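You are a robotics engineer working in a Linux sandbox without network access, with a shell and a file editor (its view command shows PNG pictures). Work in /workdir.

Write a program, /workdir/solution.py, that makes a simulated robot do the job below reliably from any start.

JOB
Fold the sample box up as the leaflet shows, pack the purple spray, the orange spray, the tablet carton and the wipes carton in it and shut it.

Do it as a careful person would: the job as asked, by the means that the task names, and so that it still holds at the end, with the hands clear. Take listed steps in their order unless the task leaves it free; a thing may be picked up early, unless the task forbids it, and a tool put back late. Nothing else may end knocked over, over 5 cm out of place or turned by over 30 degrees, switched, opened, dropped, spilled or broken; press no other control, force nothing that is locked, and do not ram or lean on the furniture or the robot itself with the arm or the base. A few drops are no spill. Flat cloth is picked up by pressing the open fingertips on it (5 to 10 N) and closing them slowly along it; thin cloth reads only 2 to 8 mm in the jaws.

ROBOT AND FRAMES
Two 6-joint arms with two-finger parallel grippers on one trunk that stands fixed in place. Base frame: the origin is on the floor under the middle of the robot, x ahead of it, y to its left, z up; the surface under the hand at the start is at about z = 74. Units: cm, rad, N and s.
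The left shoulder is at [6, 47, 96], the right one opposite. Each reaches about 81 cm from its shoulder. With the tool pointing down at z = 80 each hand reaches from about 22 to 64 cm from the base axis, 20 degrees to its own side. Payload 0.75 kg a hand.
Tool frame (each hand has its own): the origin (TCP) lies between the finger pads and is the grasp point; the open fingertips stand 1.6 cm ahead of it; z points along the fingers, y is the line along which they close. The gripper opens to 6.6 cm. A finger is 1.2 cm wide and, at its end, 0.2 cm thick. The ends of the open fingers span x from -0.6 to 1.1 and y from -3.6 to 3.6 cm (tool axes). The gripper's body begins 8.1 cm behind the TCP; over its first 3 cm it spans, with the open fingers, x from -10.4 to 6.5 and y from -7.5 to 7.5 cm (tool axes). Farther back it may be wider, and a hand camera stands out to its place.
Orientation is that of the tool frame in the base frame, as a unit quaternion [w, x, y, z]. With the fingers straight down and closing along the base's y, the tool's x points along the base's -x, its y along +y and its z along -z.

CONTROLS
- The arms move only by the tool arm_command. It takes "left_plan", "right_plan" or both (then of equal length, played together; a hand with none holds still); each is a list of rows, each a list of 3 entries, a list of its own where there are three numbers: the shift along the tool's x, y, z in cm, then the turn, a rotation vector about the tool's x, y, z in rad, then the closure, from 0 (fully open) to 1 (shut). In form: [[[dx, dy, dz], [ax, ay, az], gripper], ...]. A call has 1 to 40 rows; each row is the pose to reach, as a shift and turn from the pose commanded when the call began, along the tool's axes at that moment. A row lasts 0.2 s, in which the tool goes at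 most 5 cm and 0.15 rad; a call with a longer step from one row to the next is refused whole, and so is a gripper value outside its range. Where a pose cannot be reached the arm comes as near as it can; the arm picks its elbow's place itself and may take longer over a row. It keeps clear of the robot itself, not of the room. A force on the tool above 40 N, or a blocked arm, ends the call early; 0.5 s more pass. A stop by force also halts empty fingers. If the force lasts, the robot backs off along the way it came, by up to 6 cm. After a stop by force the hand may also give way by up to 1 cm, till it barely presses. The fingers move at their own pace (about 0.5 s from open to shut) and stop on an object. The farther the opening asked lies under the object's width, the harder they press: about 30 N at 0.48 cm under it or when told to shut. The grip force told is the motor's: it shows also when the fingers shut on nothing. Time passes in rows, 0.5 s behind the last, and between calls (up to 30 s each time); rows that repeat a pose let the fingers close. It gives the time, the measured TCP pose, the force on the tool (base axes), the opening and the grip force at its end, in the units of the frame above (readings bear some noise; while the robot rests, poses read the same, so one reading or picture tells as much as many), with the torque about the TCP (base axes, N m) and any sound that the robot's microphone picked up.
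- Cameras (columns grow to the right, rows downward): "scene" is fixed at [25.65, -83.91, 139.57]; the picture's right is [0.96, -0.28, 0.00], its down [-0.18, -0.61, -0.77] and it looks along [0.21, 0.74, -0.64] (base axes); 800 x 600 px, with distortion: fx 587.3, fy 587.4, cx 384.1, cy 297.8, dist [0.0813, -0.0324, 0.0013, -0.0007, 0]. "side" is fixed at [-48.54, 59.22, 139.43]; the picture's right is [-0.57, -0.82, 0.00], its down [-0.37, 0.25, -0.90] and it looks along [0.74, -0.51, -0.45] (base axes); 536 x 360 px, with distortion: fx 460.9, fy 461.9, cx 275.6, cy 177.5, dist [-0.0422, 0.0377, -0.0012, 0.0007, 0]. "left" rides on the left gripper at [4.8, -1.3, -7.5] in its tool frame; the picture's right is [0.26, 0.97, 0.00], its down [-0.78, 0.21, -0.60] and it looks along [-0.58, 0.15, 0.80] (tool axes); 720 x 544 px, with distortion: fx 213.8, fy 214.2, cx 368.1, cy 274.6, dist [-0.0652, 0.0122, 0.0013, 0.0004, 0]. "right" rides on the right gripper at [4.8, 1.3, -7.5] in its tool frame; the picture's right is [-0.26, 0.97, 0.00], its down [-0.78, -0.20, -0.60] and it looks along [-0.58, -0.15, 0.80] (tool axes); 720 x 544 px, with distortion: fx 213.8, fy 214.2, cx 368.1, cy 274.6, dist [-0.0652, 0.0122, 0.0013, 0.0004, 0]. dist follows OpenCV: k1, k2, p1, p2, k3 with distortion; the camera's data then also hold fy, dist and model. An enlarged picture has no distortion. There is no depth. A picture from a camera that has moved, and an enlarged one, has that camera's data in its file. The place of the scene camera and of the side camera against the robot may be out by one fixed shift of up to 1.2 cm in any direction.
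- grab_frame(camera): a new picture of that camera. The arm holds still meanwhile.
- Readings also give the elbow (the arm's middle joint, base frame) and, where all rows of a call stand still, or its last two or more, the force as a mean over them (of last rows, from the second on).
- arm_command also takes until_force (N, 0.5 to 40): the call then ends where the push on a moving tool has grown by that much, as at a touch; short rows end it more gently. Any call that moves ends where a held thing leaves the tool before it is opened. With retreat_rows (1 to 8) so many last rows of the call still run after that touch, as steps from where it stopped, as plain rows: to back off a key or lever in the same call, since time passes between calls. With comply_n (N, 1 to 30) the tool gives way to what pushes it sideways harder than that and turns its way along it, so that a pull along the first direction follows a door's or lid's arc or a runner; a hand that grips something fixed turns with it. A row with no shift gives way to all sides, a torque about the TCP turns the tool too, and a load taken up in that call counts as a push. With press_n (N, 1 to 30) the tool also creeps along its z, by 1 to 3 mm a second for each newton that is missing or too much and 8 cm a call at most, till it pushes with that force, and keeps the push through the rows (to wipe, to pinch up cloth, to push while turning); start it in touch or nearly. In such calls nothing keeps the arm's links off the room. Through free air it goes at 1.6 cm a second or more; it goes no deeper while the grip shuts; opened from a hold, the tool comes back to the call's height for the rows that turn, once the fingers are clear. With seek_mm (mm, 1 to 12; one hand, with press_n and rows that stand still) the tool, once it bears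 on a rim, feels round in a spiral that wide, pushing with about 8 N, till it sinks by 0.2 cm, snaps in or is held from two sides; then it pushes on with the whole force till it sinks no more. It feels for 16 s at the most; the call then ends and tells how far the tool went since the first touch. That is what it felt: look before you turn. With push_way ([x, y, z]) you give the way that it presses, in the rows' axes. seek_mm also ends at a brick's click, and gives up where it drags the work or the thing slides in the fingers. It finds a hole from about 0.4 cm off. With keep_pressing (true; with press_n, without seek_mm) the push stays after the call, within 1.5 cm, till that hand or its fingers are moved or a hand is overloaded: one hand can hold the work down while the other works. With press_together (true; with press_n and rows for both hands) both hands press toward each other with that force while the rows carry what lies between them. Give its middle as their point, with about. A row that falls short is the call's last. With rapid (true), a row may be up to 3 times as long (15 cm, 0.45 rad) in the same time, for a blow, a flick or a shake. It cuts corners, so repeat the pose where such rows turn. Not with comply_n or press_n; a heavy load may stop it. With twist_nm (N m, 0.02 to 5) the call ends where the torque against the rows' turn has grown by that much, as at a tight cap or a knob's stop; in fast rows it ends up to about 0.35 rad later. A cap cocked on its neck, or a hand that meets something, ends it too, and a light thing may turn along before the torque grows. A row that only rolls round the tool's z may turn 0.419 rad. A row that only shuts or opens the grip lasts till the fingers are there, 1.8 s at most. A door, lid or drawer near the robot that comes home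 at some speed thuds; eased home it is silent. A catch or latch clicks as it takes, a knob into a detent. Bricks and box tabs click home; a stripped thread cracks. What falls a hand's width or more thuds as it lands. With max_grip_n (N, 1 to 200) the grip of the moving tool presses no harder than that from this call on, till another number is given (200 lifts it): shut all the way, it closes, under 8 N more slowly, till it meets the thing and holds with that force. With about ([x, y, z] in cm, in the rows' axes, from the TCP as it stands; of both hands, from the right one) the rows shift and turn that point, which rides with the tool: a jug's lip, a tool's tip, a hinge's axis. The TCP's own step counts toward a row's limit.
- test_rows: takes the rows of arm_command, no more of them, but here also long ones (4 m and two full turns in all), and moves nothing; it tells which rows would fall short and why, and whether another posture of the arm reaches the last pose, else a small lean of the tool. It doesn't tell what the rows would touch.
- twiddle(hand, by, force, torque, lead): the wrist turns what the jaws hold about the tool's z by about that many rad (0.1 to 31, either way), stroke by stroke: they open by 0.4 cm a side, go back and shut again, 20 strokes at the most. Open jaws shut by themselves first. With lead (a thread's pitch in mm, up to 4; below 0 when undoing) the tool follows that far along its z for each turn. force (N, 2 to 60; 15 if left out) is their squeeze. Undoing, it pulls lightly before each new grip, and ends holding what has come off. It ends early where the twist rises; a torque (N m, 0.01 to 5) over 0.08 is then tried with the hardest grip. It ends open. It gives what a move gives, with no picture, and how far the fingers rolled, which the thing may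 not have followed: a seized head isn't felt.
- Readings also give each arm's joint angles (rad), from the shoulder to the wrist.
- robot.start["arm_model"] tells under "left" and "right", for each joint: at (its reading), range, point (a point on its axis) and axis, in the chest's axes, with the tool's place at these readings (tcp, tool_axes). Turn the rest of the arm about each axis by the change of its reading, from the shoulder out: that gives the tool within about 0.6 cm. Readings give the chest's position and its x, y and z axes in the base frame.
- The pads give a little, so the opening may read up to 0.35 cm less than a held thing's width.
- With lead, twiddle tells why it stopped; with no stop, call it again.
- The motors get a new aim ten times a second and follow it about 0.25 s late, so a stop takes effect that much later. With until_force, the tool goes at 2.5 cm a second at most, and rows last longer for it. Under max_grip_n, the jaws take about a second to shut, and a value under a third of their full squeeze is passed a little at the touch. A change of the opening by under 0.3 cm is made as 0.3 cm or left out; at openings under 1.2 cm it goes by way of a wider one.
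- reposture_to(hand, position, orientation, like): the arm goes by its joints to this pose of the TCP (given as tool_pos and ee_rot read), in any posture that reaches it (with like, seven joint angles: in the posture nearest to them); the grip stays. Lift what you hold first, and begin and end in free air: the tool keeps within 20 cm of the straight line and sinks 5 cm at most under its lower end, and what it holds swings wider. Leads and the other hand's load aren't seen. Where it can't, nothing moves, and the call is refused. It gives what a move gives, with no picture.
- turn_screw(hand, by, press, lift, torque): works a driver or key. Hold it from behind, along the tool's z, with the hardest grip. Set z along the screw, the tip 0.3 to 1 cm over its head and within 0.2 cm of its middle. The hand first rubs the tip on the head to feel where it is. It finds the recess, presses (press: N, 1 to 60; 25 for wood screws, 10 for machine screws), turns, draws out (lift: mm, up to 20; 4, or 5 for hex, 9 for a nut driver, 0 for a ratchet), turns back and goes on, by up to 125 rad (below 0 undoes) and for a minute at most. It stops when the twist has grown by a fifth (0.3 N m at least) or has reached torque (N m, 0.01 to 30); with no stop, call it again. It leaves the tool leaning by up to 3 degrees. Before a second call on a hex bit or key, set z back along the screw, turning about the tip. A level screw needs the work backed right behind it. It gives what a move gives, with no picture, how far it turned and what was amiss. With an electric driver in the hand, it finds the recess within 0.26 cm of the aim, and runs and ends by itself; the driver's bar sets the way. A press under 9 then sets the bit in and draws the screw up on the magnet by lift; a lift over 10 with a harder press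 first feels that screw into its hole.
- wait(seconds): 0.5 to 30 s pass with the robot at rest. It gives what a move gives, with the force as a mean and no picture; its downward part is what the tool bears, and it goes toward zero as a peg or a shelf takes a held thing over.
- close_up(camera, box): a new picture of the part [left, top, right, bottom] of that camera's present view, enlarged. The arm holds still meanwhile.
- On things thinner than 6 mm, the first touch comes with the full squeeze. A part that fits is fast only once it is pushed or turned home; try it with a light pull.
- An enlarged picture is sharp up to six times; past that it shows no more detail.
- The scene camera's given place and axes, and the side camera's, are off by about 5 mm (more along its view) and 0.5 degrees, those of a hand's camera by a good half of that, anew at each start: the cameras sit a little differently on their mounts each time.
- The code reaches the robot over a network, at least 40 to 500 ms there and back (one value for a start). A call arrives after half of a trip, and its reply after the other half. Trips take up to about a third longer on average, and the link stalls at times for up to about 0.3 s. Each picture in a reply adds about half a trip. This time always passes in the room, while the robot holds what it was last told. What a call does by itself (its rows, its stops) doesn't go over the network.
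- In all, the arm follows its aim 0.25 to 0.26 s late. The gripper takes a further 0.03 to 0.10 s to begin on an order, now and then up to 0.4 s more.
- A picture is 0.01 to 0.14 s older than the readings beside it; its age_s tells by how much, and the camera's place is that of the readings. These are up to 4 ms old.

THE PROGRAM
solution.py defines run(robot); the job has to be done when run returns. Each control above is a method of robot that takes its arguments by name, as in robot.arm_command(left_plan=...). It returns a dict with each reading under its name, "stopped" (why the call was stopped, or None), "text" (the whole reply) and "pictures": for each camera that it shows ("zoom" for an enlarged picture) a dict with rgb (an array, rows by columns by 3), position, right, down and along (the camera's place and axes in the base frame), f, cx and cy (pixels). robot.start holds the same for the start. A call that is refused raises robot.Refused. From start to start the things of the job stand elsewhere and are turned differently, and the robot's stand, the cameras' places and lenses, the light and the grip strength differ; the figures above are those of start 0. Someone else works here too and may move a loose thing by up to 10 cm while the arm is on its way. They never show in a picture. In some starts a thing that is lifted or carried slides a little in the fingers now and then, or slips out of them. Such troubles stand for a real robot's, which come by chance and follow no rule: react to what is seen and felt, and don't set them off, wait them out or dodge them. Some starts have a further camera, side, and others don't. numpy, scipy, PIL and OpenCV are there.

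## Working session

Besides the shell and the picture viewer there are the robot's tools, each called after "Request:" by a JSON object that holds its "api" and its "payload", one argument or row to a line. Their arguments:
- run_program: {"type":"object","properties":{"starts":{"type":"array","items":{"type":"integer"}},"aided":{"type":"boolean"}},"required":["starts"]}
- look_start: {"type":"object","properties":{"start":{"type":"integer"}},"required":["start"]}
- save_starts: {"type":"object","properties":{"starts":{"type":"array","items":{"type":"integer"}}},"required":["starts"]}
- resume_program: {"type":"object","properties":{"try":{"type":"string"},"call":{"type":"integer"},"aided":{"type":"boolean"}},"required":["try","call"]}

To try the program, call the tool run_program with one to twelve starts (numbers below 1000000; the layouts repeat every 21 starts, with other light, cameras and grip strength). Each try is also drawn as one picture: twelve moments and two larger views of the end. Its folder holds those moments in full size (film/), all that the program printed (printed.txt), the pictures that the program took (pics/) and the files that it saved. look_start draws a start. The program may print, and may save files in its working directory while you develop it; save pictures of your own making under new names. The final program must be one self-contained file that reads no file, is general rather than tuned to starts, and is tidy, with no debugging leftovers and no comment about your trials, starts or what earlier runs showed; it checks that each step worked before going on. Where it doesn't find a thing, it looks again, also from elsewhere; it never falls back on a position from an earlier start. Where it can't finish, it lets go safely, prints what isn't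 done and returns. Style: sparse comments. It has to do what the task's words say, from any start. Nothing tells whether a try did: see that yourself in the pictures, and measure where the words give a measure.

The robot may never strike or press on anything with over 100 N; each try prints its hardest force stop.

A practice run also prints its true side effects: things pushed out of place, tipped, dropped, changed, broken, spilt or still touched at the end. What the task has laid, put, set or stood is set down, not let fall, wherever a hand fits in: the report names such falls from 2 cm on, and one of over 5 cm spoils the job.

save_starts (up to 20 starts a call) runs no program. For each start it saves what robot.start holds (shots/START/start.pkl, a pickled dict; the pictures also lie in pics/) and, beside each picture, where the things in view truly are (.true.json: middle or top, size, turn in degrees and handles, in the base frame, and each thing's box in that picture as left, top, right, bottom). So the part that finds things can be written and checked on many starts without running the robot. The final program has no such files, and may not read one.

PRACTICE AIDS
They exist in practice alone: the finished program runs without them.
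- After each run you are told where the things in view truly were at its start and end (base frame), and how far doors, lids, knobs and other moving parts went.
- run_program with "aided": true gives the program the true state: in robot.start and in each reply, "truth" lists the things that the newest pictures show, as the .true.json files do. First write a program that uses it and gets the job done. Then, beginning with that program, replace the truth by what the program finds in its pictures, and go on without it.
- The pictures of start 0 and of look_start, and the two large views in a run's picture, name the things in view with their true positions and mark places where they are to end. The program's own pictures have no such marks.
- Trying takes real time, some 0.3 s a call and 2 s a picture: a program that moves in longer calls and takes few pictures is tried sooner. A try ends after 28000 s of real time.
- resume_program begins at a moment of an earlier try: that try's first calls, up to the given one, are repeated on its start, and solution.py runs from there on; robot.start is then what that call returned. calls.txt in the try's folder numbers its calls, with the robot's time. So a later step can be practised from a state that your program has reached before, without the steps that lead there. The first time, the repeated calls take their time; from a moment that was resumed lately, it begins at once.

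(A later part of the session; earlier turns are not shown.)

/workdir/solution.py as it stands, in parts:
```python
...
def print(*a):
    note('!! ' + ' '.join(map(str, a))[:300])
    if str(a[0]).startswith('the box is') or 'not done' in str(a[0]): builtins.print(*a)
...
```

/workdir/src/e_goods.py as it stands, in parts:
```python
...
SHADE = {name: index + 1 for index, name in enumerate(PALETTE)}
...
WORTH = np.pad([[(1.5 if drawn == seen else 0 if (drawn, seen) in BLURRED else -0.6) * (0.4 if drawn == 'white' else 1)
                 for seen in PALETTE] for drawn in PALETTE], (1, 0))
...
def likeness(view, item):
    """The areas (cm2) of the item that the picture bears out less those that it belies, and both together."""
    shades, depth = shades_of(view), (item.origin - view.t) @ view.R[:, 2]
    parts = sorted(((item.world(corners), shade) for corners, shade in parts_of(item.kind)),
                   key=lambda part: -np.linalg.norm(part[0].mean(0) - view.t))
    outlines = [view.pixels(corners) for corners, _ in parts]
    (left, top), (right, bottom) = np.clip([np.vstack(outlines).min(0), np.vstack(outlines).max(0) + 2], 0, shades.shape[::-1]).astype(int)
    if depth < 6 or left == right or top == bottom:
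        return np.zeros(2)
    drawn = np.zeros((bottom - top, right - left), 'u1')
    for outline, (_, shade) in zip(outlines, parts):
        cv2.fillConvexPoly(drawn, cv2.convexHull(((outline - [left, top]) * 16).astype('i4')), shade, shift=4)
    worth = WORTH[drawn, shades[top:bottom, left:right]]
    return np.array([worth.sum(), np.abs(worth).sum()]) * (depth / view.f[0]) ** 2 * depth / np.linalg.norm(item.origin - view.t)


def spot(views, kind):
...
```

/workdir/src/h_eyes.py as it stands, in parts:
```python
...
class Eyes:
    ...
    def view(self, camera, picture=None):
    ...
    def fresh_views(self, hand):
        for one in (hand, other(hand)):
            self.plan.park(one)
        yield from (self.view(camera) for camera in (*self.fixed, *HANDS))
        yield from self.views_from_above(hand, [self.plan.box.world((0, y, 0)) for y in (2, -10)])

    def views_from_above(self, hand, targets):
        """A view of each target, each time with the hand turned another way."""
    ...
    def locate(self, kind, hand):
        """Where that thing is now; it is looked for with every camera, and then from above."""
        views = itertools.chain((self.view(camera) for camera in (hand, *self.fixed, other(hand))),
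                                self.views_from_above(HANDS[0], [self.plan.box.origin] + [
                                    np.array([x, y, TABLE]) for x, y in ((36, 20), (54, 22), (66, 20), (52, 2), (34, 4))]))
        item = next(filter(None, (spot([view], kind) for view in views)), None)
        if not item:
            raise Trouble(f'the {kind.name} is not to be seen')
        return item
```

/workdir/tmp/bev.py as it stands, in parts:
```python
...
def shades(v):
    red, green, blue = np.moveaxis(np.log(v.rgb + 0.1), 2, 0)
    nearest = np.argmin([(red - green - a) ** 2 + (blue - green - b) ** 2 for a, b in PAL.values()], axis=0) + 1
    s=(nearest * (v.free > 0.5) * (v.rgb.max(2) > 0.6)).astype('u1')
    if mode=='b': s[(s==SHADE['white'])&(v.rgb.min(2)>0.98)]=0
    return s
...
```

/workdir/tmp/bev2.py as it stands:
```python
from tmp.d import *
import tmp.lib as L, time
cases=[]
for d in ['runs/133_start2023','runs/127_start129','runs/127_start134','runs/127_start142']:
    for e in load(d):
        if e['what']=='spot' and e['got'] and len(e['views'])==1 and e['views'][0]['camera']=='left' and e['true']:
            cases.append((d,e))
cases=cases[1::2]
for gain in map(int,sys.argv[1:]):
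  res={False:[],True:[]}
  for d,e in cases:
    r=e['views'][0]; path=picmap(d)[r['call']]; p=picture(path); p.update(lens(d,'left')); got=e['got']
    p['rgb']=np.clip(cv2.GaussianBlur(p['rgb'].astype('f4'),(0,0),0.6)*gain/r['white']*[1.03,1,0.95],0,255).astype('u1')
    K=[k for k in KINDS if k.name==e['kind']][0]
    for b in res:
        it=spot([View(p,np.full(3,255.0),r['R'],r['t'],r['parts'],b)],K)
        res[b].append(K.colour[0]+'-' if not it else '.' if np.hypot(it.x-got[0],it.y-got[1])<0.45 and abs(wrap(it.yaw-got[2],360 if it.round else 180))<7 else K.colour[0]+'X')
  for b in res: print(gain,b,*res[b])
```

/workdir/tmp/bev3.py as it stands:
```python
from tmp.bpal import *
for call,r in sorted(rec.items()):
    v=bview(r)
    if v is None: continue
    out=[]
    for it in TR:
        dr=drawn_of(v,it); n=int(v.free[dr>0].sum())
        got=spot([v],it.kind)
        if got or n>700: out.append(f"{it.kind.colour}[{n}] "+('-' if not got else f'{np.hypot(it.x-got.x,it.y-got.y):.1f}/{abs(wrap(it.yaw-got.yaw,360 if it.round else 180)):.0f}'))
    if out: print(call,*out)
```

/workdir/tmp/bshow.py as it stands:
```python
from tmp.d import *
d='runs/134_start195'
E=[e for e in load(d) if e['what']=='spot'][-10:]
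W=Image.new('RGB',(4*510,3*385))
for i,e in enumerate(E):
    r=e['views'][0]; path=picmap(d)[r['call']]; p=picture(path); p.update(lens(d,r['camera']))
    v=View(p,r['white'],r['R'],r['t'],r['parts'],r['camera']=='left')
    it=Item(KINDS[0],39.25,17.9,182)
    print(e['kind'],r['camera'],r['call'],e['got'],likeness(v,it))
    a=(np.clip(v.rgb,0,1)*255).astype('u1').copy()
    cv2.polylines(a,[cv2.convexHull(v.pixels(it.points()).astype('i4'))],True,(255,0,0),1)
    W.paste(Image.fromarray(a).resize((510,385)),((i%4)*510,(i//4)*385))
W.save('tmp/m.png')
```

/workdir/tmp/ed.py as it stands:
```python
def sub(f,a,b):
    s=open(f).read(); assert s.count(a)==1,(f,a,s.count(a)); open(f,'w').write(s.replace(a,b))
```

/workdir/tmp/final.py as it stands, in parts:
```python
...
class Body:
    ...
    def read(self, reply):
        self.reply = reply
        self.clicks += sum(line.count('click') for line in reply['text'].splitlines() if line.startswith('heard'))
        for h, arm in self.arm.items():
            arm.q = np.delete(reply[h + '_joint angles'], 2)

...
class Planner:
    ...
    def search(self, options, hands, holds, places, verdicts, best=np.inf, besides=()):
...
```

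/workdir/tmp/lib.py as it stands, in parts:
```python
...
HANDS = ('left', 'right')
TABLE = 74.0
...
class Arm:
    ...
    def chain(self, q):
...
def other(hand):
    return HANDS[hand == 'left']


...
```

View /workdir/tmp/m.png

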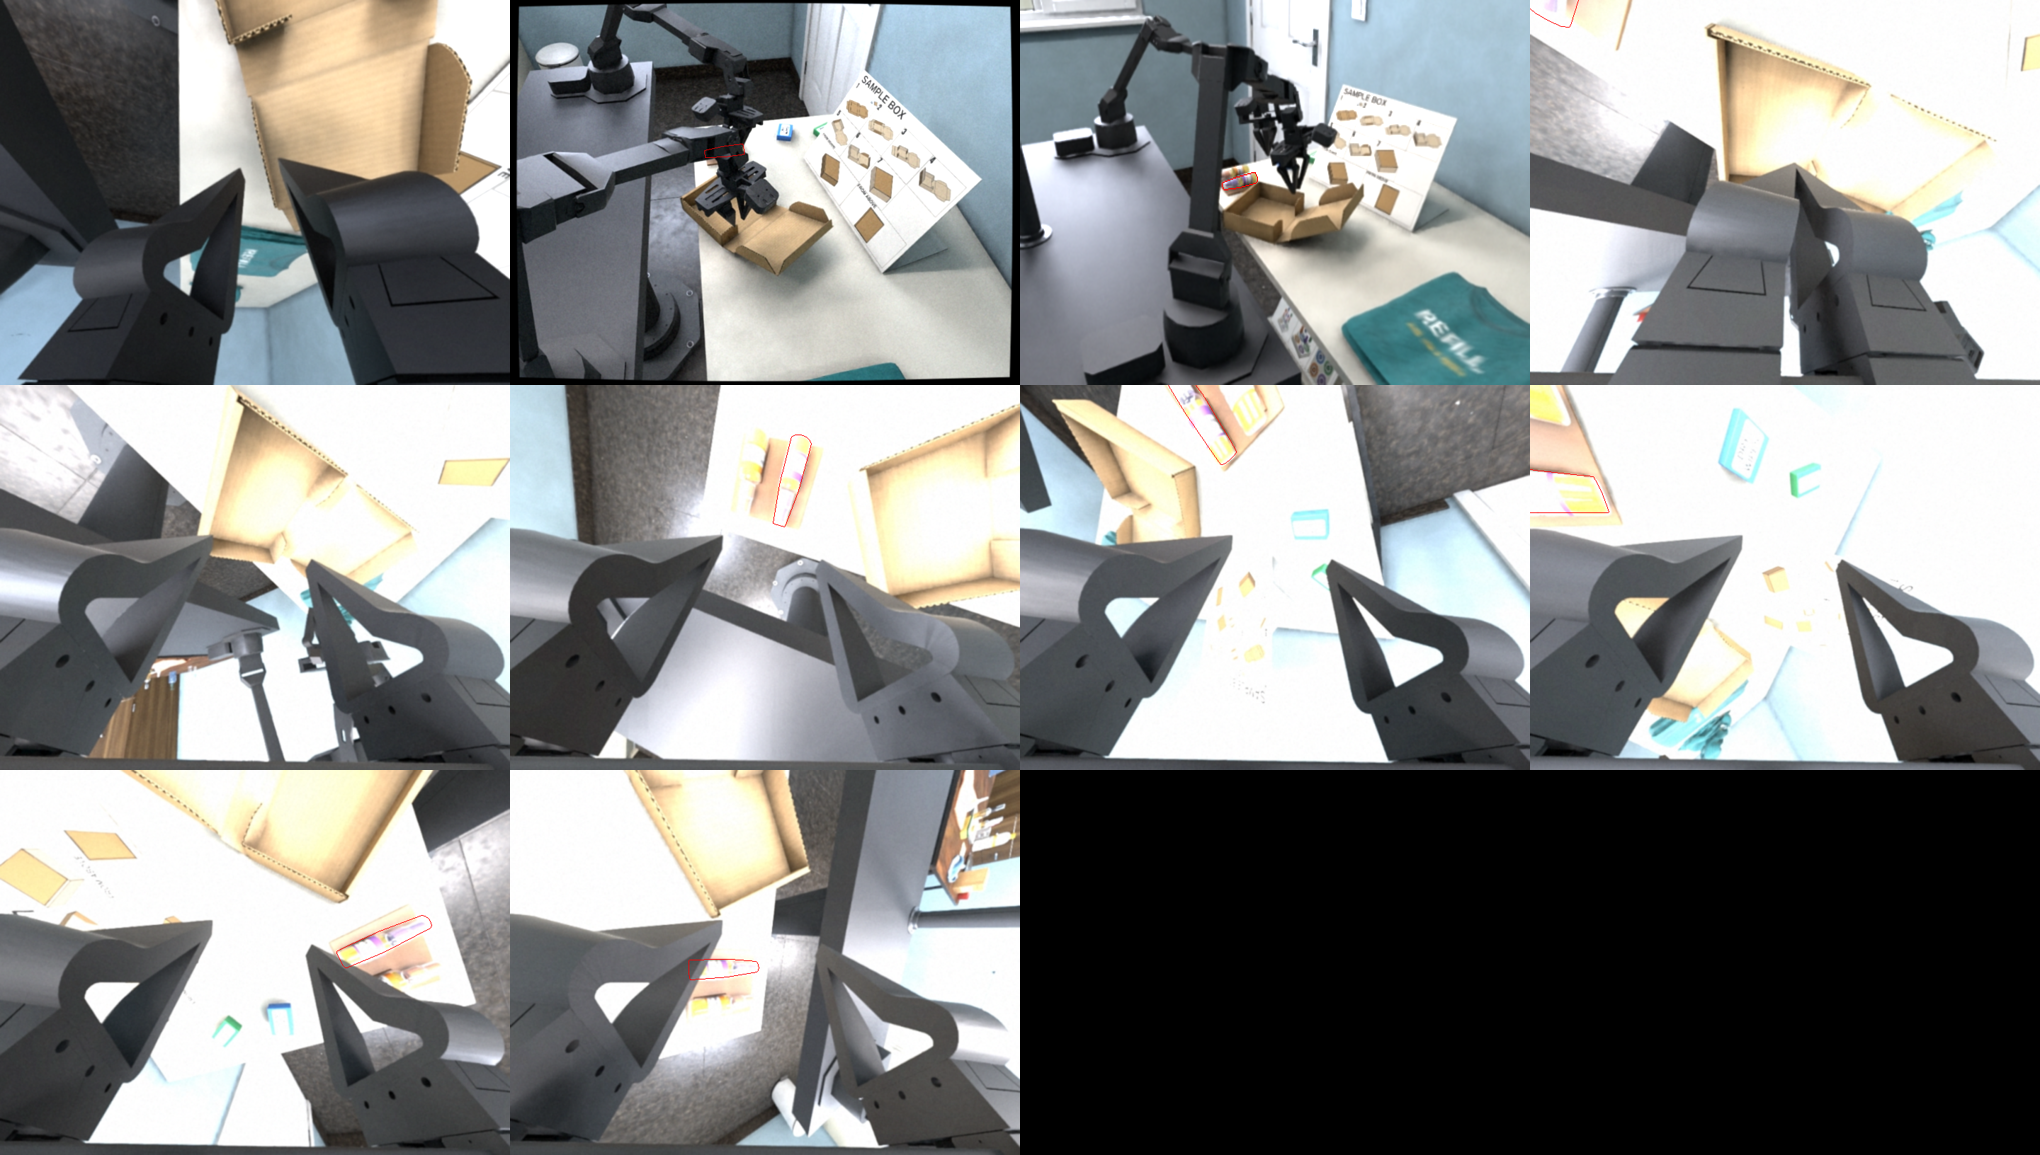

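```bash
cd /workdir; PYTHONPATH=tmp python3 - <<'E'
from ed import sub
sub('src/e_goods.py',"""    worth = WORTH[drawn, shades[top:bottom, left:right]]
""","""    worth = WORTH[drawn, shades[top:bottom, left:right]]
    if view.burnt and item.round:
        worth[(worth < 0) & (shades[top:bottom, left:right] == SHADE['white'])] = 0
""")
sub('src/h_eyes.py',"""        \"\"\"Where that thing is now; it is looked for with every camera, and then from above.\"\"\"
        views = itertools.chain((self.view(camera) for camera in (hand, *self.fixed, other(hand))),
                                self.views_from_above(HANDS[0], [self.plan.box.origin] + [
                                    np.array([x, y, TABLE]) for x, y in ((36, 20), (54, 22), (66, 20), (52, 2), (34, 4))]))
""","""        \"\"\"Where that thing is now; it is looked for with every camera, then from above, then with the hands out of the way.\"\"\"
        targets = [self.plan.box.origin] + [np.array([x, y, TABLE]) for x, y in ((36, 20), (54, 22), (66, 20), (52, 2), (34, 4))]
        views = itertools.chain((self.view(camera) for camera in (hand, *self.fixed, other(hand))),
                                self.views_from_above(HANDS[0], targets), self.fresh_views(HANDS[0]))
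""")
E
./lib.sh; sed -i 's/print(e\[.kind.\],r\[.camera.\],r\[.call.\],e\[.got.\],likeness(v,it))/print(r["camera"],r["call"],likeness(v,it),[(lambda s: s and np.round(s[1:],1).tolist())(spot([v],k)) for k in KINDS])/' tmp/bshow.py; PYTHONPATH=$PYTHONPATH:. python3 tmp/bshow.py; (PYTHONPATH=$PYTHONPATH:. python3 tmp/bev2.py 420 470 > tmp/bev_a.txt 2>&1 &  PYTHONPATH=$PYTHONPATH:. python3 tmp/bev3.py | grep -o "\(purple\|orange\)[^ ]* [0-9][^ ]*" | tr '\n' ' ' ; wait); echo; grep True tmp/bev_a.txt; grep -A40 "check wipes carton False" runs/134_start2041/log.txt | cut -c1-175 | head -36; grep BAD runs/134_start2037/log.txt | cut -c1-200
```

```text
right 1303 [0. 0.] [None, None, None, None]
scene 1304 [0. 0.] [None, None, None, [59.2, 25.0, 72.0]]
side 1305 [2.08 6.77] [None, None, None, None]
left 1306 [0.22 0.24] [[32.4, 13.9, 267.0], None, None, None]
left 1310 [0. 0.] [None, None, None, None]
left 1314 [ 8.9  15.04] [[39.6, 18.1, 183.0], [39.5, 24.2, 189.0], None, None]
left 1318 [ 7.04 10.64] [[39.1, 17.6, 182.2], None, [71.8, 23.8, 27.0], [59.4, 25.1, 72.0]]
left 1322 [3.72 4.73] [[43.7, 13.1, 267.0], None, [71.9, 23.5, 22.5], [59.4, 24.8, 71.2]]
left 1326 [13.92 17.93] [[39.1, 18.0, 183.0], [33.1, 22.6, 12.8], [71.8, 23.5, 24.0], [59.4, 24.9, 70.5]]
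left 1330 [6.06 7.58] [[39.0, 18.0, 184.5], [39.0, 23.5, 194.2], None, None]
purple[3067] 0.1/1 orange[2959] 0.0/8 purple[2622] 11.9/144 purple[2272] 8.8/160 purple[2540] 0.4/2 orange[2912] 0.5/20 purple[2629] 0.4/0 orange[2945] 0.5/22 purple[9801] 0.1/0 orange[5672] 4.9/22 purple[9227] 0.1/2 orange[4738] 5.0/41 purple[9066] 8.5/122 orange[4370] 7.4/20 purple[1266] 5.0/8 orange[1452] 0.5/2 purple[1088] 0.7/0 orange[1011] 0.8/14 purple[1854] 0.8/2 orange[1264] 0.7/6 purple[3888] 0.3/3 orange[3356] 0.4/8 
420 True . . oX oX . . . . . p- . . . . . bX b- b- . . . . . . . . . . . . oX g- . . . g-
470 True . . oX . . . . . . pX . oX . . . bX b- b- oX b- . . . g- . . . . . pX oX g- . . pX g-
1385 1588   check wipes carton False [29.36 17.44  0.3 ] 37 | err -0.3,-0.2,2 true 66.6,21.8,75.0,-146 tilt 0
1395 1599 pick left wipes carton (Grip(spin=270, lean=-34, along=1.2, width=6.0), 10) | err -0.5,0.2,3 true 66.6,21.8,75.0,-146 tilt 0
1398 1602   between True | err 0.3,-0.2,-86 true 66.5,21.8,75.0,-146 tilt 0
1398 1602 !! the wipes carton is not between the fingers
1409 1608   check wipes carton False [29.05 17.53  0.3 ] 36 | err -0.3,0.1,0 true 66.4,21.7,75.0,-145 tilt 0
1418 1618 pick left wipes carton (Grip(spin=270, lean=-34, along=1.2, width=6.0), 10) | err -0.4,0.2,-0 true 66.4,21.7,75.0,-145 tilt 0
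1421 1621   between True | err 0.3,-0.1,-84 true 66.4,21.7,75.0,-145 tilt 0
1421 1621 !! the wipes carton is not between the fingers
1431 1628   check wipes carton False [28.97 17.56  0.3 ] 35 | err -0.2,0.1,-0 true 66.2,21.6,75.0,-145 tilt 0
1440 1641 pick left wipes carton (Grip(spin=0, lean=-24, along=0, width=4.5), -20) | err -0.5,0.1,-2 true 66.2,21.6,75.0,-145 tilt 0
1443 1644   between True | err -0.3,-0.1,-0 true 66.2,21.6,75.0,-145 tilt 0
1445 1646    miss left -0.10 [-0.01  0.03]
1447 1650   gripped 4.75 6.1N [0.23 0.08] | err -0.5,0.0,-1 true 66.2,21.7,75.0,-146 tilt 0
1457 1662 put [-3.56  3.72  0.3 ] 90 cost 0.2 op 4.75 | err -0.1,-0.2,-2 true 33.3,8.3,81.4,-89 tilt 19
1463 1668   down -0.43 off [0.   0.17] [ 0.   -0.22] op 4.42 | err -0.1,1.1,-1 true 33.3,7.0,75.3,-90 tilt 0
1468 1672   check wipes carton True [-3.59  2.94  0.3 ] 88 | err -0.2,0.3,-3 true 33.3,7.0,75.3,-90 tilt 0
1471 1672   check purple spray True [ 0.42 -5.06  0.3 ] 180 | err -0.4,0.2,-0 true 37.4,-0.8,75.9,179 tilt 90
1472 1672   check orange spray True [ 0.01 -1.9   0.3 ] 4 | err -0.1,0.3,3 true 36.7,2.3,75.8,0 tilt 90
1473 1672   check tablet carton True [4.05 2.17 0.3 ] 97 | err -0.3,0.2,6 true 41.0,6.4,75.4,-90 tilt 0
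1474 1672   check wipes carton True [-3.68  2.73  0.3 ] 91 | err -0.3,0.3,0 true 33.3,7.0,75.3,-90 tilt 0
1476 1672    look 2 [ 0.03 -0.12 -0.18]  | (37.0,4.4,-1) back=26 lid=-1 flap=59
1485 1689    look 1 [-0.07 -0.34  0.37] {'rim': -4} | (37.0,4.4,-1) 
1491 1693 push 0 -55 0 -46 | (37.0,4.4,-1) back=26 lid=-1 flap=59 rear ear+=90 rear ear-=89 wing+=87 wing-=90
1495 1697    miss left -0.03 [ 0.33 -0.07]
1505 1708   ajar 96492 | (37.1,4.2,-1) back=90 lid=60 flap=59 side+=89 side-=89 wing+=87 wing-=90
1511 1718   caught | (37.1,4.3,-1) back=90 lid=63 flap=62
1513 1720   tuck [0. 0. 0.] | (37.1,4.3,-1) back=90 lid=68 flap=109
1515 1722   tuck [ 0.    0.   -0.09] | (37.2,4.3,-1) back=90 lid=78 flap=105
1517 1725   rolled | (37.1,4.3,-1) back=88 lid=88 flap=90
1521 1728   pressed 0.11 | (37.1,4.3,-1) back=88 lid=93 flap=87 wing+=87 wing-=90
1534 1752    look 2 [ 0.13 -0.19 -0.28] {'front': 5, 'rim': -5} | (37.1,4.3,-1) lid=93
1534 1752 !! the box is folded, packed and shut
1317 1889    look 1 BAD [-0.08 -0.51  0.26] {'inner': 9} | (33.7,0.9,-12) 
```

```bash
cd /workdir; cat final.sh; ./final.sh; cp tmp/final.py solution.py; cp solution.py tmp/final_135.py; python3 - <<'E'
import ast,re,collections
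s=open('/workdir/solution.py').read()
print(len(s.splitlines()),'lines; long:',[i+1 for i,l in enumerate(s.splitlines()) if len(l)>140])
t=ast.parse(s)
names=collections.Counter(re.findall(r'[A-Za-z_]\w*',s))
defs=[n.name for n in ast.walk(t) if isinstance(n,(ast.FunctionDef,ast.ClassDef))]+[n.id for n in ast.walk(t) if isinstance(n,ast.Name) and isinstance(n.ctx,ast.Store)]
print('unused',sorted({d for d in defs if names[d]<2}))
print([l for l in s.splitlines() if re.search(r'DEBUG|note\(|truth|open\(|pickle',l)])
import importlib.util as u
sp=u.spec_from_file_location('s','/workdir/solution.py'); m=u.module_from_spec(sp); sp.loader.exec_module(m); print(m.run)
E
diff tmp/final_123.py solution.py | head -150
```

```text
#!/bin/bash
# the tidy program: sources without their logging lines
cd /workdir; python3 - <<'P'
import glob,re
parts=[''.join(l for l in open(f) if '#DEBUG' not in l).strip('\n') for f in sorted(glob.glob('src/[a-z]_*.py'))]
open('tmp/final.py','w').write('\n\n\n'.join(parts)+'\n')
P
2466 lines; long: []
unused []
[]
<function run at 0x7f10b267d800>
496c496
<     return np.median(rgb[rgb.sum(1) > np.percentile(rgb.sum(1), 85)], axis=0)
---
>     return np.median(rgb[rgb.sum(1) >= np.percentile(rgb.sum(1), 85)], axis=0)
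507,508c507,508
<     def __init__(self, picture, white, R, t, robot_parts=()):
<         self.R, self.t, self.slack, self.shades = R, t, (0.15, 0.003), None
---
>     def __init__(self, picture, white, R, t, robot_parts=(), burnt=False):
>         self.R, self.t, self.slack, self.shades, self.burnt = R, t, (0.15, 0.003), None, burnt
514a515,519
>         telling = light > DARK
>         if burnt:
>             # An overexposed picture shows the card only as a faint lack of blue, if at all.
>             brown = np.where(self.rgb[..., 0] > 0.97, 0.4 * np.tanh(40 * brown), brown)
>             telling = cv2.dilate(brown, np.ones((9, 9))) > BROWN
521c526
<         self.lit = self.free * ((light > DARK) | (brown > BROWN))
---
>         self.lit = self.free * (telling | (brown > BROWN))
671a677,678
> WASHED_OUT = dict(PALETTE, card=(0.14, -0.2), wall=(-0.12, 0.01), teal=(-0.9, 0), orange=(0.28, -0.55), purple=(0.08, 0.12),
>                   blue=(-0.3, 0.05), salmon=(0.1, -0.06))
741c748,749
<         nearest = np.argmin([(red - green - a) ** 2 + (blue - green - b) ** 2 for a, b in PALETTE.values()], axis=0) + 1
---
>         palette = WASHED_OUT if view.burnt else PALETTE
>         nearest = np.argmin([(red - green - a) ** 2 + (blue - green - b) ** 2 for a, b in palette.values()], axis=0) + 1
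759a768,769
>     if view.burnt and item.round:
>         worth[(worth < 0) & (shades[top:bottom, left:right] == SHADE['white'])] = 0
774c784
<             if stats[index, cv2.CC_STAT_AREA] > 8 and 12 < x < 90 and abs(y) < 50:
---
>             if stats[index, cv2.CC_STAT_AREA] > 8 and 12 < x < 90 and -38 < y < 50:
787c797
< Option = namedtuple('Option', 'cost poses folds touches pin args team held', defaults=([], None, None, None, None))
---
> Option = namedtuple('Option', 'cost poses folds touches pin args team held edge', defaults=([], None, None, None, None, None))
922a933,935
>             if option.edge is not None:
>                 # a fingertip does not get under a flat flap whose edge lies along the table's
>                 cost += 5 * (np.abs(turns[:, 0] @ option.edge + origins[:, 0] - self.table_edge - 0.4) < 1.7 + 0.25 * len(self.failed))
1146c1159,1160
<                       [self.name, PANELS[self.name].parent], self.foot + self.out * self.pin[0], (self.along, lean, side))
---
>                       [self.name, PANELS[self.name].parent], self.foot + self.out * self.pin[0], (self.along, lean, side),
>                       edge=self.foot + self.out * self.lengths[0] if self.flat else None)
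1460c1474
<         self.white = {camera: white_of(picture) for camera, picture in self.lens.items()}
---
>         self.white, self.burnt = {camera: white_of(picture) for camera, picture in self.lens.items()}, dict.fromkeys(HANDS, False)
1490c1504
<         return View(picture, self.white[camera], *self.camera(camera, arm.q), self.robot_parts(camera))
---
>         return View(picture, self.white[camera], *self.camera(camera, arm.q), self.robot_parts(camera), self.burnt[camera])
1589a1604,1608
>                 self.burnt[hand] = self.white[hand].min() > 250
>                 for pose in self.lookouts(hand, 26):
>                     if self.visit(hand, pose):
>                         self.sight(hand)
>             if self.sighted(hand) < 6:
1669c1688,1689
<         """Where that thing is now; it is looked for with every camera, and then from above."""
---
>         """Where that thing is now; it is looked for with every camera, then from above, then with the hands out of the way."""
>         targets = [self.plan.box.origin] + [np.array([x, y, TABLE]) for x, y in ((36, 20), (54, 22), (66, 20), (52, 2), (34, 4))]
1671,1672c1691
<                                 self.views_from_above(HANDS[0], [self.plan.box.origin] + [
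<                                     np.array([x, y, TABLE]) for x, y in ((36, 20), (54, 22), (66, 20), (52, 2), (34, 4))]))
---
>                                 self.views_from_above(HANDS[0], targets), self.fresh_views(HANDS[0]))
1896c1915
<         for _ in range(14):
---
>         for _ in range(20):
2099,2100c2118,2122
<         for side in SIDES:
<             self.raise_flap(side, (0, 3, -3, 5.5, -5.5), 87, 101)
---
>         far, spots = SIDES[0], (0, 3, -3, 5.5, -5.5)
>         # the blank can only be turned by a raised wall, so a far side that stays flat waits for the near one
>         peeled = self.until(lambda: self.angle(far) > 7, lambda: self.stroke(far, spots, MOST_BENT), 3)
>         for side in SIDES if peeled else SIDES[::-1]:
>             self.raise_flap(side, spots, 87, 101)
2147c2169
<         return self.within(item, 8.8, 9.2, 6.6)
---
>         return self.within(item, 8.8, 9.2, 6.45)
2393a2416
>         """Tells whether the thing had to be moved."""
2395c2418
<         for _ in range(16):
---
>         for steps in range(16):
2404c2427
<                 return
---
>                 return steps > 0
2412,2413c2435,2439
<         for kind in KINDS * 2:
<             self.pack_one(kind)
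---
>         """Setting a thing down may shift the box or the others, so all are gone over till none has to be moved."""
>         for _ in range(4):
>             if not any([self.pack_one(kind) for kind in KINDS]):
>                 return
>             self.see(self.chosen[0])
```

Request:
{"api": "run_program", "payload": {
  "starts": [120,122,123,125,147,148,150,151,152,154]
}}

```text
start 120: the program ran to its end; ended at 2166 s after 1655 calls; force stops 0; side effects: none; picture: runs/135_start120/film.png
truly, at the start (base frame, cm): sample box middle [35.9, -3.9, 74.1], turned 152.0 degrees; purple spray middle [28.4, 19.5, 76.1], turned 67.0 degrees; sample box inside top [35.8, -4.1, 74.3], turned 152.0 degrees; orange spray middle [30.9, 25.3, 76.1], turned 67.0 degrees; tablet carton middle [44.0, 26.9, 75.1], turned -106.0 degrees; wipes carton middle [55.6, 18.9, 75.0], turned 148.0 degrees; sample box front wall middle [40.8, 5.4, 74.1], turned to -0.0 degrees (shut 90.0, open 0.0); sample box right side middle [25.2, 1.7, 74.1], turned to 0.0 degrees (shut 90.0, open 0.0); sample box wall top middle [42.1, 7.9, 74.1], turned to -0.0 degrees (shut 90.0, open 0.0); sample box back wall middle [30.9, -13.3, 74.1], turned to -0.0 degrees (shut 90.0, open 0.0); sample box right front ear middle [30.2, 11.2, 74.1], turned to -0.0 degrees (shut 90.0, open 0.0); sample box inner wall middle [43.4, 10.2, 74.1], turned to -0.0 degrees (shut 90.0, open 0.0); sample box left side middle [46.5, -9.6, 74.1], turned to 0.0 degrees (shut 90.0, open 0.0); sample box left front ear middle [51.5, -0.1, 74.1], turned to -0.0 degrees (shut 90.0, open 0.0); sample box right back ear middle [20.3, -7.6, 74.1], turned to 0.0 degrees (shut 90.0, open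 0.0); sample box left back ear middle [41.6, -18.8, 74.1], turned to 0.0 degrees (shut 90.0, open 0.0)
truly, at the end (base frame, cm): sample box middle [34.6, 2.5, 74.1], turned -178.0 degrees; purple spray middle [36.3, -3.4, 75.9], turned -88.0 degrees; sample box inside top [34.6, 2.3, 74.3], turned -178.0 degrees; orange spray middle [36.6, 0.1, 75.8], turned 92.0 degrees; tablet carton middle [30.8, 4.4, 75.4], turned -88.0 degrees; wipes carton middle [38.3, 4.6, 75.3], turned 92.0 degrees; bottle rest middle [29.8, 23.1, 74.6], turned 66.0 degrees; sample box wall top middle [34.2, 10.3, 79.0], turned to 81.1 degrees (shut 90.0, open 0.0); sample box right front ear middle [27.5, 10.0, 76.6], turned to 89.6 degrees (shut 90.0, open 0.0); sample box front wall middle [34.2, 10.7, 76.6], turned to 89.5 degrees (shut 90.0, open 0.0); sample box inner wall middle [34.3, 10.0, 76.7], turned to 97.9 degrees (shut 90.0, open 0.0); sample box lid flap middle [34.3, 9.5, 76.7], turned to 87.1 degrees (shut 90.0, open 0.0); sample box left front ear middle [41.0, 10.6, 76.6], turned to 89.6 degrees (shut 90.0, open 0.0); sample box right back ear middle [27.9, -5.6, 76.6], turned to 89.5 degrees (shut 90.0, open 0.0); folded teal t-shirt middle [42.6, -62.0, 76.9], turned -89.0 degrees; folded teal t-shirt middle [42.2, -61.8, 74.9], turned -91.0 degrees
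truly, parts that move: sample box front wall turns from 90 (shut) to 0 (open) degrees: -0 at the start, -2.6 to 90.6 on the way, 89.5 at the end; sample box right side turns from 90 (shut) to 0 (open) degrees: 0 at the start, 0 to 161.5 on the way, 89.3 at the end; sample box wall top turns from 90 (shut) to 0 (open) degrees: -0 at the start, -0 to 97.3 on the way, 81.1 at the end; sample box back wall turns from 90 (shut) to 0 (open) degrees: -0 at the start, -0.2 to 90.5 on the way, 88.3 at the end; sample box right front ear turns from 90 (shut) to 0 (open) degrees: -0 at the start, -78.9 to 172 on the way, 89.6 at the end; sample box inner wall turns from 90 (shut) to 0 (open) degrees: -0 at the start, -0 to 111 on the way, 97.9 at the end; sample box left side turns from 90 (shut) to 0 (open) degrees: 0 at the start, 0 to 161.2 on the way, 89.4 at the end; sample box left front ear turns from 90 (shut) to 0 (open) degrees: -0 at the start, -78.9 to 171.1 on the way, 89.6 at the end
the box is folded, packed and shut

start 122: the program ran to its end; ended at 1849 s after 1472 calls; force stops 3, the hardest at 40 N; side effects: none; picture: runs/135_start122/film.png
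truly, at the start (base frame, cm): sample box middle [39.9, -8.4, 74.1], turned 154.0 degrees; purple spray middle [42.1, 19.0, 76.1], turned -166.0 degrees; sample box inside top [39.8, -8.6, 74.3], turned 154.0 degrees; orange spray middle [35.9, 17.4, 76.1], turned -166.0 degrees; tablet carton middle [52.0, 14.8, 75.1], turned 7.0 degrees; wipes carton middle [63.8, 11.3, 75.0], turned 54.0 degrees; bottle rest middle [39.0, 18.3, 74.6], turned -166.0 degrees; sample box back wall middle [35.3, -18.0, 74.1], turned to -0.0 degrees (shut 90.0, open 0.0); sample box right back ear middle [24.5, -12.7, 74.1], turned to 0.0 degrees (shut 90.0, open 0.0); sample box right side middle [29.0, -3.2, 74.1], turned to 0.0 degrees (shut 90.0, open 0.0); sample box lid middle [30.9, -27.0, 74.1], turned to -0.0 degrees (shut 90.0, open 0.0); sample box right lid wing middle [20.9, -22.5, 74.1], turned to 0.0 degrees (shut 90.0, open 0.0); sample box left back ear middle [46.2, -23.1, 74.1], turned to 0.0 degrees (shut 90.0, open 0.0); sample box left side middle [50.8, -13.7, 74.1], turned to 0.0 degrees (shut 90.0, open 0.0); sample box front wall middle [44.5, 1.1, 74.1], turned to -0.0 degrees (shut 90.0, open 0.0); sample box right front ear middle [33.7, 6.5, 74.1], turned to -0.0 degrees (shut 90.0, open 0.0)
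truly, at the end (base frame, cm): sample box middle [33.0, 0.6, 74.1], turned 168.0 degrees; purple spray middle [32.3, -4.9, 75.9], turned 78.0 degrees; orange spray middle [32.2, -1.2, 75.9], turned -102.0 degrees; bottle rest middle [38.3, 19.5, 74.6], turned -169.0 degrees; sample box right front ear middle [28.0, 9.6, 76.6], turned to 89.6 degrees (shut 90.0, open 0.0); sample box wall top middle [34.6, 8.2, 79.0], turned to 83.2 degrees (shut 90.0, open 0.0); sample box front wall middle [34.7, 8.6, 76.6], turned to 89.5 degrees (shut 90.0, open 0.0); sample box inner wall middle [34.6, 7.9, 76.7], turned to 96.5 degrees (shut 90.0, open 0.0); sample box back wall middle [31.3, -7.5, 76.6], turned to 87.4 degrees (shut 90.0, open 0.0); sample box lid flap middle [34.5, 7.5, 76.7], turned to 85.4 degrees (shut 90.0, open 0.0); sample box right back ear middle [24.6, -5.7, 76.6], turned to 89.5 degrees (shut 90.0, open 0.0); sample box right side middle [23.6, 2.5, 76.6], turned to 89.4 degrees (shut 90.0, open 0.0); sample box right lid wing middle [24.0, 2.0, 76.9], turned to 91.5 degrees (shut 90.0, open 0.0); sample box lid middle [32.9, -0.1, 78.8], turned to 93.7 degrees (shut 90.0, open 0.0); folded teal t-shirt middle [47.6, -67.0, 76.9], turned -89.0 degrees; folded teal t-shirt middle [47.2, -66.8, 74.9], turned -91.0 degrees
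truly, parts that move: sample box back wall turns from 90 (shut) to 0 (open) degrees: -0 at the start, -0.2 to 90.5 on the way, 87.4 at the end; sample box right back ear turns from 90 (shut) to 0 (open) degrees: 0 at the start, -78.9 to 172 on the way, 89.5 at the end; sample box right side turns from 90 (shut) to 0 (open) degrees: 0 at the start, 0 to 161.1 on the way, 89.4 at the end; sample box lid turns from 90 (shut) to 0 (open) degrees: -0 at the start, -1.4 to 93.7 on the way, 93.7 at the end; sample box right lid wing turns from 90 (shut) to 0 (open) degrees: 0 at the start, 0 to 164.9 on the way, 91.5 at the end; sample box left back ear turns from 90 (shut) to 0 (open) degrees: 0 at the start, -30.6 to 171.4 on the way, 89.6 at the end; sample box left side turns from 90 (shut) to 0 (open) degrees: 0 at the start, 0 to 149.2 on the way, 89.4 at the end; sample box front wall turns from 90 (shut) to 0 (open) degrees: -0 at the start, -0.3 to 90.6 on the way, 89.5 at the end
stopped in row 13 (right hand): the force on the tool passed its limit at 40 N
stopped in row 18 (right hand): the force on the tool passed its limit at 40 N
stopped in row 18 (right hand): the force on the tool passed its limit at 40 N
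the box is folded, packed and shut

start 123: the program ran to its end; ended at 1990 s after 1578 calls; force stops 2, the hardest at 40 N; side effects: none; picture: runs/135_start123/film.png
truly, at the start (base frame, cm): sample box middle [45.5, -5.3, 74.1], turned -169.0 degrees; purple spray middle [29.4, 26.4, 76.1], turned -77.0 degrees; sample box inside top [45.6, -5.5, 74.3], turned -169.0 degrees; orange spray middle [30.8, 20.2, 76.1], turned -77.0 degrees; tablet carton middle [41.7, 27.5, 75.1], turned -73.0 degrees; wipes carton middle [49.8, 25.7, 75.0], turned 24.0 degrees; sample box right side middle [33.7, -7.6, 74.1], turned to 0.0 degrees (shut 90.0, open 0.0); sample box right front ear middle [31.6, 2.9, 74.1], turned to -0.0 degrees (shut 90.0, open 0.0); sample box front wall middle [43.5, 5.1, 74.1], turned to -0.0 degrees (shut 90.0, open 0.0); sample box right back ear middle [35.7, -18.0, 74.1], turned to 0.0 degrees (shut 90.0, open 0.0); sample box wall top middle [43.0, 7.7, 74.1], turned to -0.0 degrees (shut 90.0, open 0.0); sample box inner wall middle [42.5, 10.4, 74.1], turned to 0.0 degrees (shut 90.0, open 0.0); sample box back wall middle [47.5, -15.7, 74.1], turned to -0.0 degrees (shut 90.0, open 0.0); sample box left side middle [57.4, -3.0, 74.1], turned to 0.0 degrees (shut 90.0, open 0.0); sample box left front ear middle [55.3, 7.5, 74.1], turned to -0.0 degrees (shut 90.0, open 0.0); bottle rest middle [30.0, 23.3, 74.6], turned -77.0 degrees
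truly, at the end (base frame, cm): sample box middle [34.9, 4.1, 74.1], turned -167.0 degrees; purple spray middle [36.5, -1.2, 75.9], turned 102.0 degrees; orange spray middle [35.3, 1.7, 75.9], turned -78.0 degrees; tablet carton middle [30.9, 5.5, 75.4], turned 103.0 degrees; bottle rest middle [30.0, 23.8, 74.6], turned -78.0 degrees; sample box wall top middle [33.2, 11.8, 79.0], turned to 82.3 degrees (shut 90.0, open 0.0); sample box front wall middle [33.1, 12.1, 76.6], turned to 89.5 degrees (shut 90.0, open 0.0); sample box inner wall middle [33.3, 11.4, 76.7], turned to 96.7 degrees (shut 90.0, open 0.0); sample box right front ear middle [26.6, 10.3, 76.6], turned to 89.6 degrees (shut 90.0, open 0.0); sample box lid flap middle [33.4, 11.0, 76.6], turned to 85.8 degrees (shut 90.0, open 0.0); folded teal t-shirt middle [42.6, -62.0, 76.9], turned -89.0 degrees; folded teal t-shirt middle [42.2, -61.8, 74.9], turned -91.0 degrees; sample box right back ear middle [29.9, -5.1, 76.6], turned to 89.6 degrees (shut 90.0, open 0.0); sample box lid middle [35.1, 3.4, 78.8], turned to 93.9 degrees (shut 90.0, open 0.0); sample box back wall middle [36.8, -3.9, 76.6], turned to 87.5 degrees (shut 90.0, open 0.0); sample box right side middle [25.5, 2.0, 76.6], turned to 89.5 degrees (shut 90.0, open 0.0)
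truly, parts that move: sample box right side turns from 90 (shut) to 0 (open) degrees: 0 at the start, 0 to 161.6 on the way, 89.5 at the end; sample box right front ear turns from 90 (shut) to 0 (open) degrees: -0 at the start, -78.9 to 172 on the way, 89.6 at the end; sample box front wall turns from 90 (shut) to 0 (open) degrees: -0 at the start, -2.8 to 90.7 on the way, 89.5 at the end; sample box right back ear turns from 90 (shut) to 0 (open) degrees: 0 at the start, -78.9 to 169.9 on the way, 89.6 at the end; sample box wall top turns from 90 (shut) to 0 (open) degrees: -0 at the start, -0.1 to 97.5 on the way, 82.3 at the end; sample box inner wall turns from 90 (shut) to 0 (open) degrees: 0 at the start, -0.1 to 108.9 on the way, 96.7 at the end; sample box back wall turns from 90 (shut) to 0 (open) degrees: -0 at the start, -0.5 to 90.5 on the way, 87.5 at the end; sample box left side turns from 90 (shut) to 0 (open) degrees: 0 at the start, 0 to 161.6 on the way, 89.5 at the end
a move would fall short: right hand would fall short: row 20, 21, 22, 23, 24 (row 20: the arm would meet the robot's body; short by 0.4 cm and 0.0 rad; another posture of the arm reaches the last pose)
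stopped in row 20 (right hand): the force on the tool passed its limit at 40 N
stopped in row 18 (right hand): the force on the tool passed its limit at 40 N
the box is folded, packed and shut

start 125: the program ran to its end; ended at 1872 s after 1508 calls; force stops 3, the hardest at 40 N; side effects: none; picture: runs/135_start125/film.png
truly, at the start (base frame, cm): sample box middle [48.3, -10.3, 74.1], turned -178.0 degrees; purple spray middle [33.3, 22.0, 76.1], turned -94.0 degrees; sample box inside top [48.3, -10.5, 74.3], turned -178.0 degrees; orange spray middle [32.9, 15.6, 76.1], turned -94.0 degrees; tablet carton middle [46.0, 13.3, 75.1], turned -5.0 degrees; wipes carton middle [54.2, 13.2, 75.0], turned -2.0 degrees; sample box right side middle [36.2, -10.7, 74.1], turned to 0.0 degrees (shut 90.0, open 0.0); bottle rest middle [33.0, 18.8, 74.6], turned -94.0 degrees; sample box right front ear middle [35.9, 0.0, 74.1], turned to -0.0 degrees (shut 90.0, open 0.0); sample box right back ear middle [36.6, -21.2, 74.1], turned to 0.0 degrees (shut 90.0, open 0.0); sample box front wall middle [47.9, 0.3, 74.1], turned to -0.0 degrees (shut 90.0, open 0.0); sample box back wall middle [48.6, -20.9, 74.1], turned to -0.0 degrees (shut 90.0, open 0.0); sample box wall top middle [47.8, 3.0, 74.1], turned to -0.0 degrees (shut 90.0, open 0.0); sample box inner wall middle [47.8, 5.7, 74.1], turned to 0.0 degrees (shut 90.0, open 0.0); sample box right lid wing middle [37.9, -31.6, 74.1], turned to 0.0 degrees (shut 90.0, open 0.0); sample box lid middle [49.0, -30.9, 74.1], turned to 0.0 degrees (shut 90.0, open 0.0)
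truly, at the end (base frame, cm): sample box middle [32.3, 0.4, 74.1], turned 168.0 degrees; purple spray middle [31.2, -4.9, 75.9], turned -103.0 degrees; sample box inside top [32.3, 0.3, 74.3], turned 168.0 degrees; orange spray middle [33.6, -2.6, 75.9], turned 77.0 degrees; tablet carton middle [29.2, 3.5, 75.4], turned 78.0 degrees; wipes carton middle [36.5, 1.5, 75.3], turned -102.0 degrees; bottle rest middle [33.1, 19.5, 74.6], turned -95.0 degrees; sample box right front ear middle [27.3, 9.5, 76.6], turned to 89.6 degrees (shut 90.0, open 0.0); sample box wall top middle [33.9, 8.1, 79.0], turned to 79.6 degrees (shut 90.0, open 0.0); sample box front wall middle [34.0, 8.4, 76.6], turned to 89.5 degrees (shut 90.0, open 0.0); sample box back wall middle [30.6, -7.6, 76.6], turned to 88.2 degrees (shut 90.0, open 0.0); sample box inner wall middle [33.8, 7.8, 76.7], turned to 99.5 degrees (shut 90.0, open 0.0); sample box lid flap middle [33.7, 7.3, 76.7], turned to 86.9 degrees (shut 90.0, open 0.0); sample box left back ear middle [37.5, -8.7, 76.6], turned to 89.4 degrees (shut 90.0, open 0.0); sample box right back ear middle [23.9, -5.8, 76.6], turned to 89.4 degrees (shut 90.0, open 0.0); sample box left front ear middle [40.5, 6.7, 76.6], turned to 89.6 degrees (shut 90.0, open 0.0)
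truly, parts that move: sample box right side turns from 90 (shut) to 0 (open) degrees: 0 at the start, -0.1 to 161 on the way, 89.3 at the end; sample box right front ear turns from 90 (shut) to 0 (open) degrees: -0 at the start, -78.1 to 167.9 on the way, 89.6 at the end; sample box right back ear turns from 90 (shut) to 0 (open) degrees: 0 at the start, -78 to 172 on the way, 89.4 at the end; sample box front wall turns from 90 (shut) to 0 (open) degrees: -0 at the start, -1.6 to 90.6 on the way, 89.5 at the end; sample box back wall turns from 90 (shut) to 0 (open) degrees: -0 at the start, -0.4 to 90.5 on the way, 88.2 at the end; sample box wall top turns from 90 (shut) to 0 (open) degrees: -0 at the start, -0 to 98 on the way, 79.6 at the end; sample box inner wall turns from 90 (shut) to 0 (open) degrees: 0 at the start, 0 to 110.1 on the way, 99.5 at the end; sample box right lid wing turns from 90 (shut) to 0 (open) degrees: 0 at the start, 0 to 164.3 on the way, 88 at the end
stopped in row 21 (right hand): the force on the tool passed its limit at 40 N
stopped in row 13 (right hand): the force on the tool passed its limit at 40 N
stopped in row 17 (right hand): the force on the tool passed its limit at 40 N
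stopped in row 3 (left hand): the held thing left the tool
the tablet carton has slipped out of the fingers
the box is folded, packed and shut

start 147: the program ran to its end; ended at 1963 s after 1339 calls; force stops 1, the hardest at 40 N; side effects: none; picture: runs/135_start147/film.png
truly, at the start (base frame, cm): sample box middle [43.4, -14.5, 74.1], turned 165.0 degrees; purple spray middle [31.5, 19.7, 76.1], turned -25.0 degrees; sample box inside top [43.3, -14.6, 74.3], turned 165.0 degrees; orange spray middle [37.3, 17.0, 76.1], turned -25.0 degrees; tablet carton middle [66.2, 16.3, 75.1], turned 137.0 degrees; wipes carton middle [54.1, 18.5, 75.0], turned 91.0 degrees; sample box right side middle [31.7, -11.3, 74.1], turned to 0.0 degrees (shut 90.0, open 0.0); sample box back wall middle [40.6, -24.7, 74.1], turned to -0.0 degrees (shut 90.0, open 0.0); sample box right back ear middle [29.0, -21.4, 74.1], turned to 0.0 degrees (shut 90.0, open 0.0); sample box front wall middle [46.2, -4.3, 74.1], turned to -0.0 degrees (shut 90.0, open 0.0); sample box right front ear middle [34.6, -0.9, 74.1], turned to -0.0 degrees (shut 90.0, open 0.0); sample box wall top middle [46.9, -1.6, 74.1], turned to -0.0 degrees (shut 90.0, open 0.0); sample box left side middle [55.0, -17.6, 74.1], turned to 0.0 degrees (shut 90.0, open 0.0); sample box inner wall middle [47.6, 1.0, 74.1], turned to 0.0 degrees (shut 90.0, open 0.0); sample box left back ear middle [52.2, -27.8, 74.1], turned to 0.0 degrees (shut 90.0, open 0.0); sample box lid middle [37.9, -34.4, 74.1], turned to 0.0 degrees (shut 90.0, open 0.0)
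truly, at the end (base frame, cm): sample box middle [32.5, -1.5, 74.1], turned 168.0 degrees; bottle rest middle [34.2, 18.2, 74.6], turned -25.0 degrees; sample box back wall middle [30.8, -9.6, 76.6], turned to 87.4 degrees (shut 90.0, open 0.0); sample box right front ear middle [27.5, 7.5, 76.5], turned to 89.6 degrees (shut 90.0, open 0.0); sample box wall top middle [34.1, 6.2, 79.0], turned to 83.0 degrees (shut 90.0, open 0.0); sample box front wall middle [34.1, 6.5, 76.6], turned to 89.4 degrees (shut 90.0, open 0.0); sample box inner wall middle [34.0, 5.8, 76.7], turned to 96.2 degrees (shut 90.0, open 0.0); sample box lid middle [32.3, -2.2, 78.8], turned to 93.8 degrees (shut 90.0, open 0.0); sample box left front ear middle [40.7, 4.8, 76.6], turned to 89.6 degrees (shut 90.0, open 0.0); sample box right side middle [23.0, 0.4, 76.6], turned to 90.2 degrees (shut 90.0, open 0.0); sample box right lid wing middle [23.3, -0.1, 76.9], turned to 87.9 degrees (shut 90.0, open 0.0); sample box left lid wing middle [41.4, -3.8, 76.9], turned to 89.9 degrees (shut 90.0, open 0.0); sample box left side middle [42.0, -3.5, 76.6], turned to 89.4 degrees (shut 90.0, open 0.0); folded teal t-shirt middle [47.6, -67.0, 76.9], turned -89.0 degrees; folded teal t-shirt middle [47.2, -66.8, 74.9], turned -91.0 degrees
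truly, parts that move: sample box right side turns from 90 (shut) to 0 (open) degrees: 0 at the start, 0 to 160.8 on the way, 90.2 at the end; sample box back wall turns from 90 (shut) to 0 (open) degrees: -0 at the start, -0.3 to 90.5 on the way, 87.4 at the end; sample box right back ear turns from 90 (shut) to 0 (open) degrees: 0 at the start, -77.9 to 172 on the way, 89.4 at the end; sample box front wall turns from 90 (shut) to 0 (open) degrees: -0 at the start, -5.2 to 90.7 on the way, 89.4 at the end; sample box right front ear turns from 90 (shut) to 0 (open) degrees: -0 at the start, -77.9 to 172 on the way, 89.6 at the end; sample box wall top turns from 90 (shut) to 0 (open) degrees: -0 at the start, -0.5 to 97.7 on the way, 83 at the end; sample box left side turns from 90 (shut) to 0 (open) degrees: 0 at the start, 0 to 160.9 on the way, 89.4 at the end; sample box inner wall turns from 90 (shut) to 0 (open) degrees: 0 at the start, 0 to 112.2 on the way, 96.2 at the end
stopped in row 25 (right hand): the force on the tool passed its limit at 40 N
the box is folded, packed and shut

start 148: the program ran to its end; ended at 1788 s after 1564 calls; force stops 2, the hardest at 40 N; side effects: none; picture: runs/135_start148/film.png
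truly, at the start (base frame, cm): sample box middle [42.3, -7.9, 74.1], turned 175.0 degrees; purple spray middle [39.8, 23.9, 76.1], turned -171.0 degrees; sample box inside top [42.2, -8.1, 74.3], turned 175.0 degrees; orange spray middle [33.5, 22.9, 76.1], turned -171.0 degrees; tablet carton middle [49.4, 17.6, 75.1], turned -111.0 degrees; wipes carton middle [59.1, 27.5, 75.0], turned -99.0 degrees; sample box right side middle [30.2, -6.8, 74.1], turned to 0.0 degrees (shut 90.0, open 0.0); sample box right front ear middle [31.2, 3.9, 74.1], turned to -0.0 degrees (shut 90.0, open 0.0); bottle rest middle [36.6, 23.5, 74.6], turned -171.0 degrees; sample box right back ear middle [29.3, -17.3, 74.1], turned to 0.0 degrees (shut 90.0, open 0.0); sample box front wall middle [43.2, 2.6, 74.1], turned to -0.0 degrees (shut 90.0, open 0.0); sample box back wall middle [41.3, -18.4, 74.1], turned to -0.0 degrees (shut 90.0, open 0.0); sample box wall top middle [43.5, 5.3, 74.1], turned to -0.0 degrees (shut 90.0, open 0.0); sample box inner wall middle [43.7, 8.0, 74.1], turned to 0.0 degrees (shut 90.0, open 0.0); sample box right lid wing middle [29.4, -27.8, 74.1], turned to 0.0 degrees (shut 90.0, open 0.0); sample box lid middle [40.4, -28.5, 74.1], turned to 0.0 degrees (shut 90.0, open 0.0)
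truly, at the end (base frame, cm): sample box middle [33.0, 0.4, 74.1], turned 168.0 degrees; purple spray middle [33.4, -5.5, 75.9], turned -104.0 degrees; orange spray middle [34.2, -2.2, 75.8], turned 78.0 degrees; tablet carton middle [29.9, 3.4, 75.4], turned -102.0 degrees; wipes carton middle [37.2, 1.7, 75.3], turned -102.0 degrees; bottle rest middle [36.8, 23.2, 74.6], turned -171.0 degrees; sample box right front ear middle [28.0, 9.5, 76.6], turned to 89.6 degrees (shut 90.0, open 0.0); sample box wall top middle [34.6, 8.1, 79.0], turned to 83.8 degrees (shut 90.0, open 0.0); sample box back wall middle [31.3, -7.6, 76.6], turned to 89.3 degrees (shut 90.0, open 0.0); sample box front wall middle [34.7, 8.5, 76.6], turned to 89.4 degrees (shut 90.0, open 0.0); sample box inner wall middle [34.5, 7.8, 76.7], turned to 95.3 degrees (shut 90.0, open 0.0); sample box right back ear middle [24.6, -5.8, 76.6], turned to 89.5 degrees (shut 90.0, open 0.0); sample box lid flap middle [34.5, 7.4, 76.7], turned to 88.1 degrees (shut 90.0, open 0.0); sample box left front ear middle [41.2, 6.8, 76.6], turned to 89.6 degrees (shut 90.0, open 0.0); folded teal t-shirt middle [47.7, -62.0, 76.9], turned -89.0 degrees; sample box right side middle [23.5, 2.4, 76.6], turned to 89.3 degrees (shut 90.0, open 0.0)
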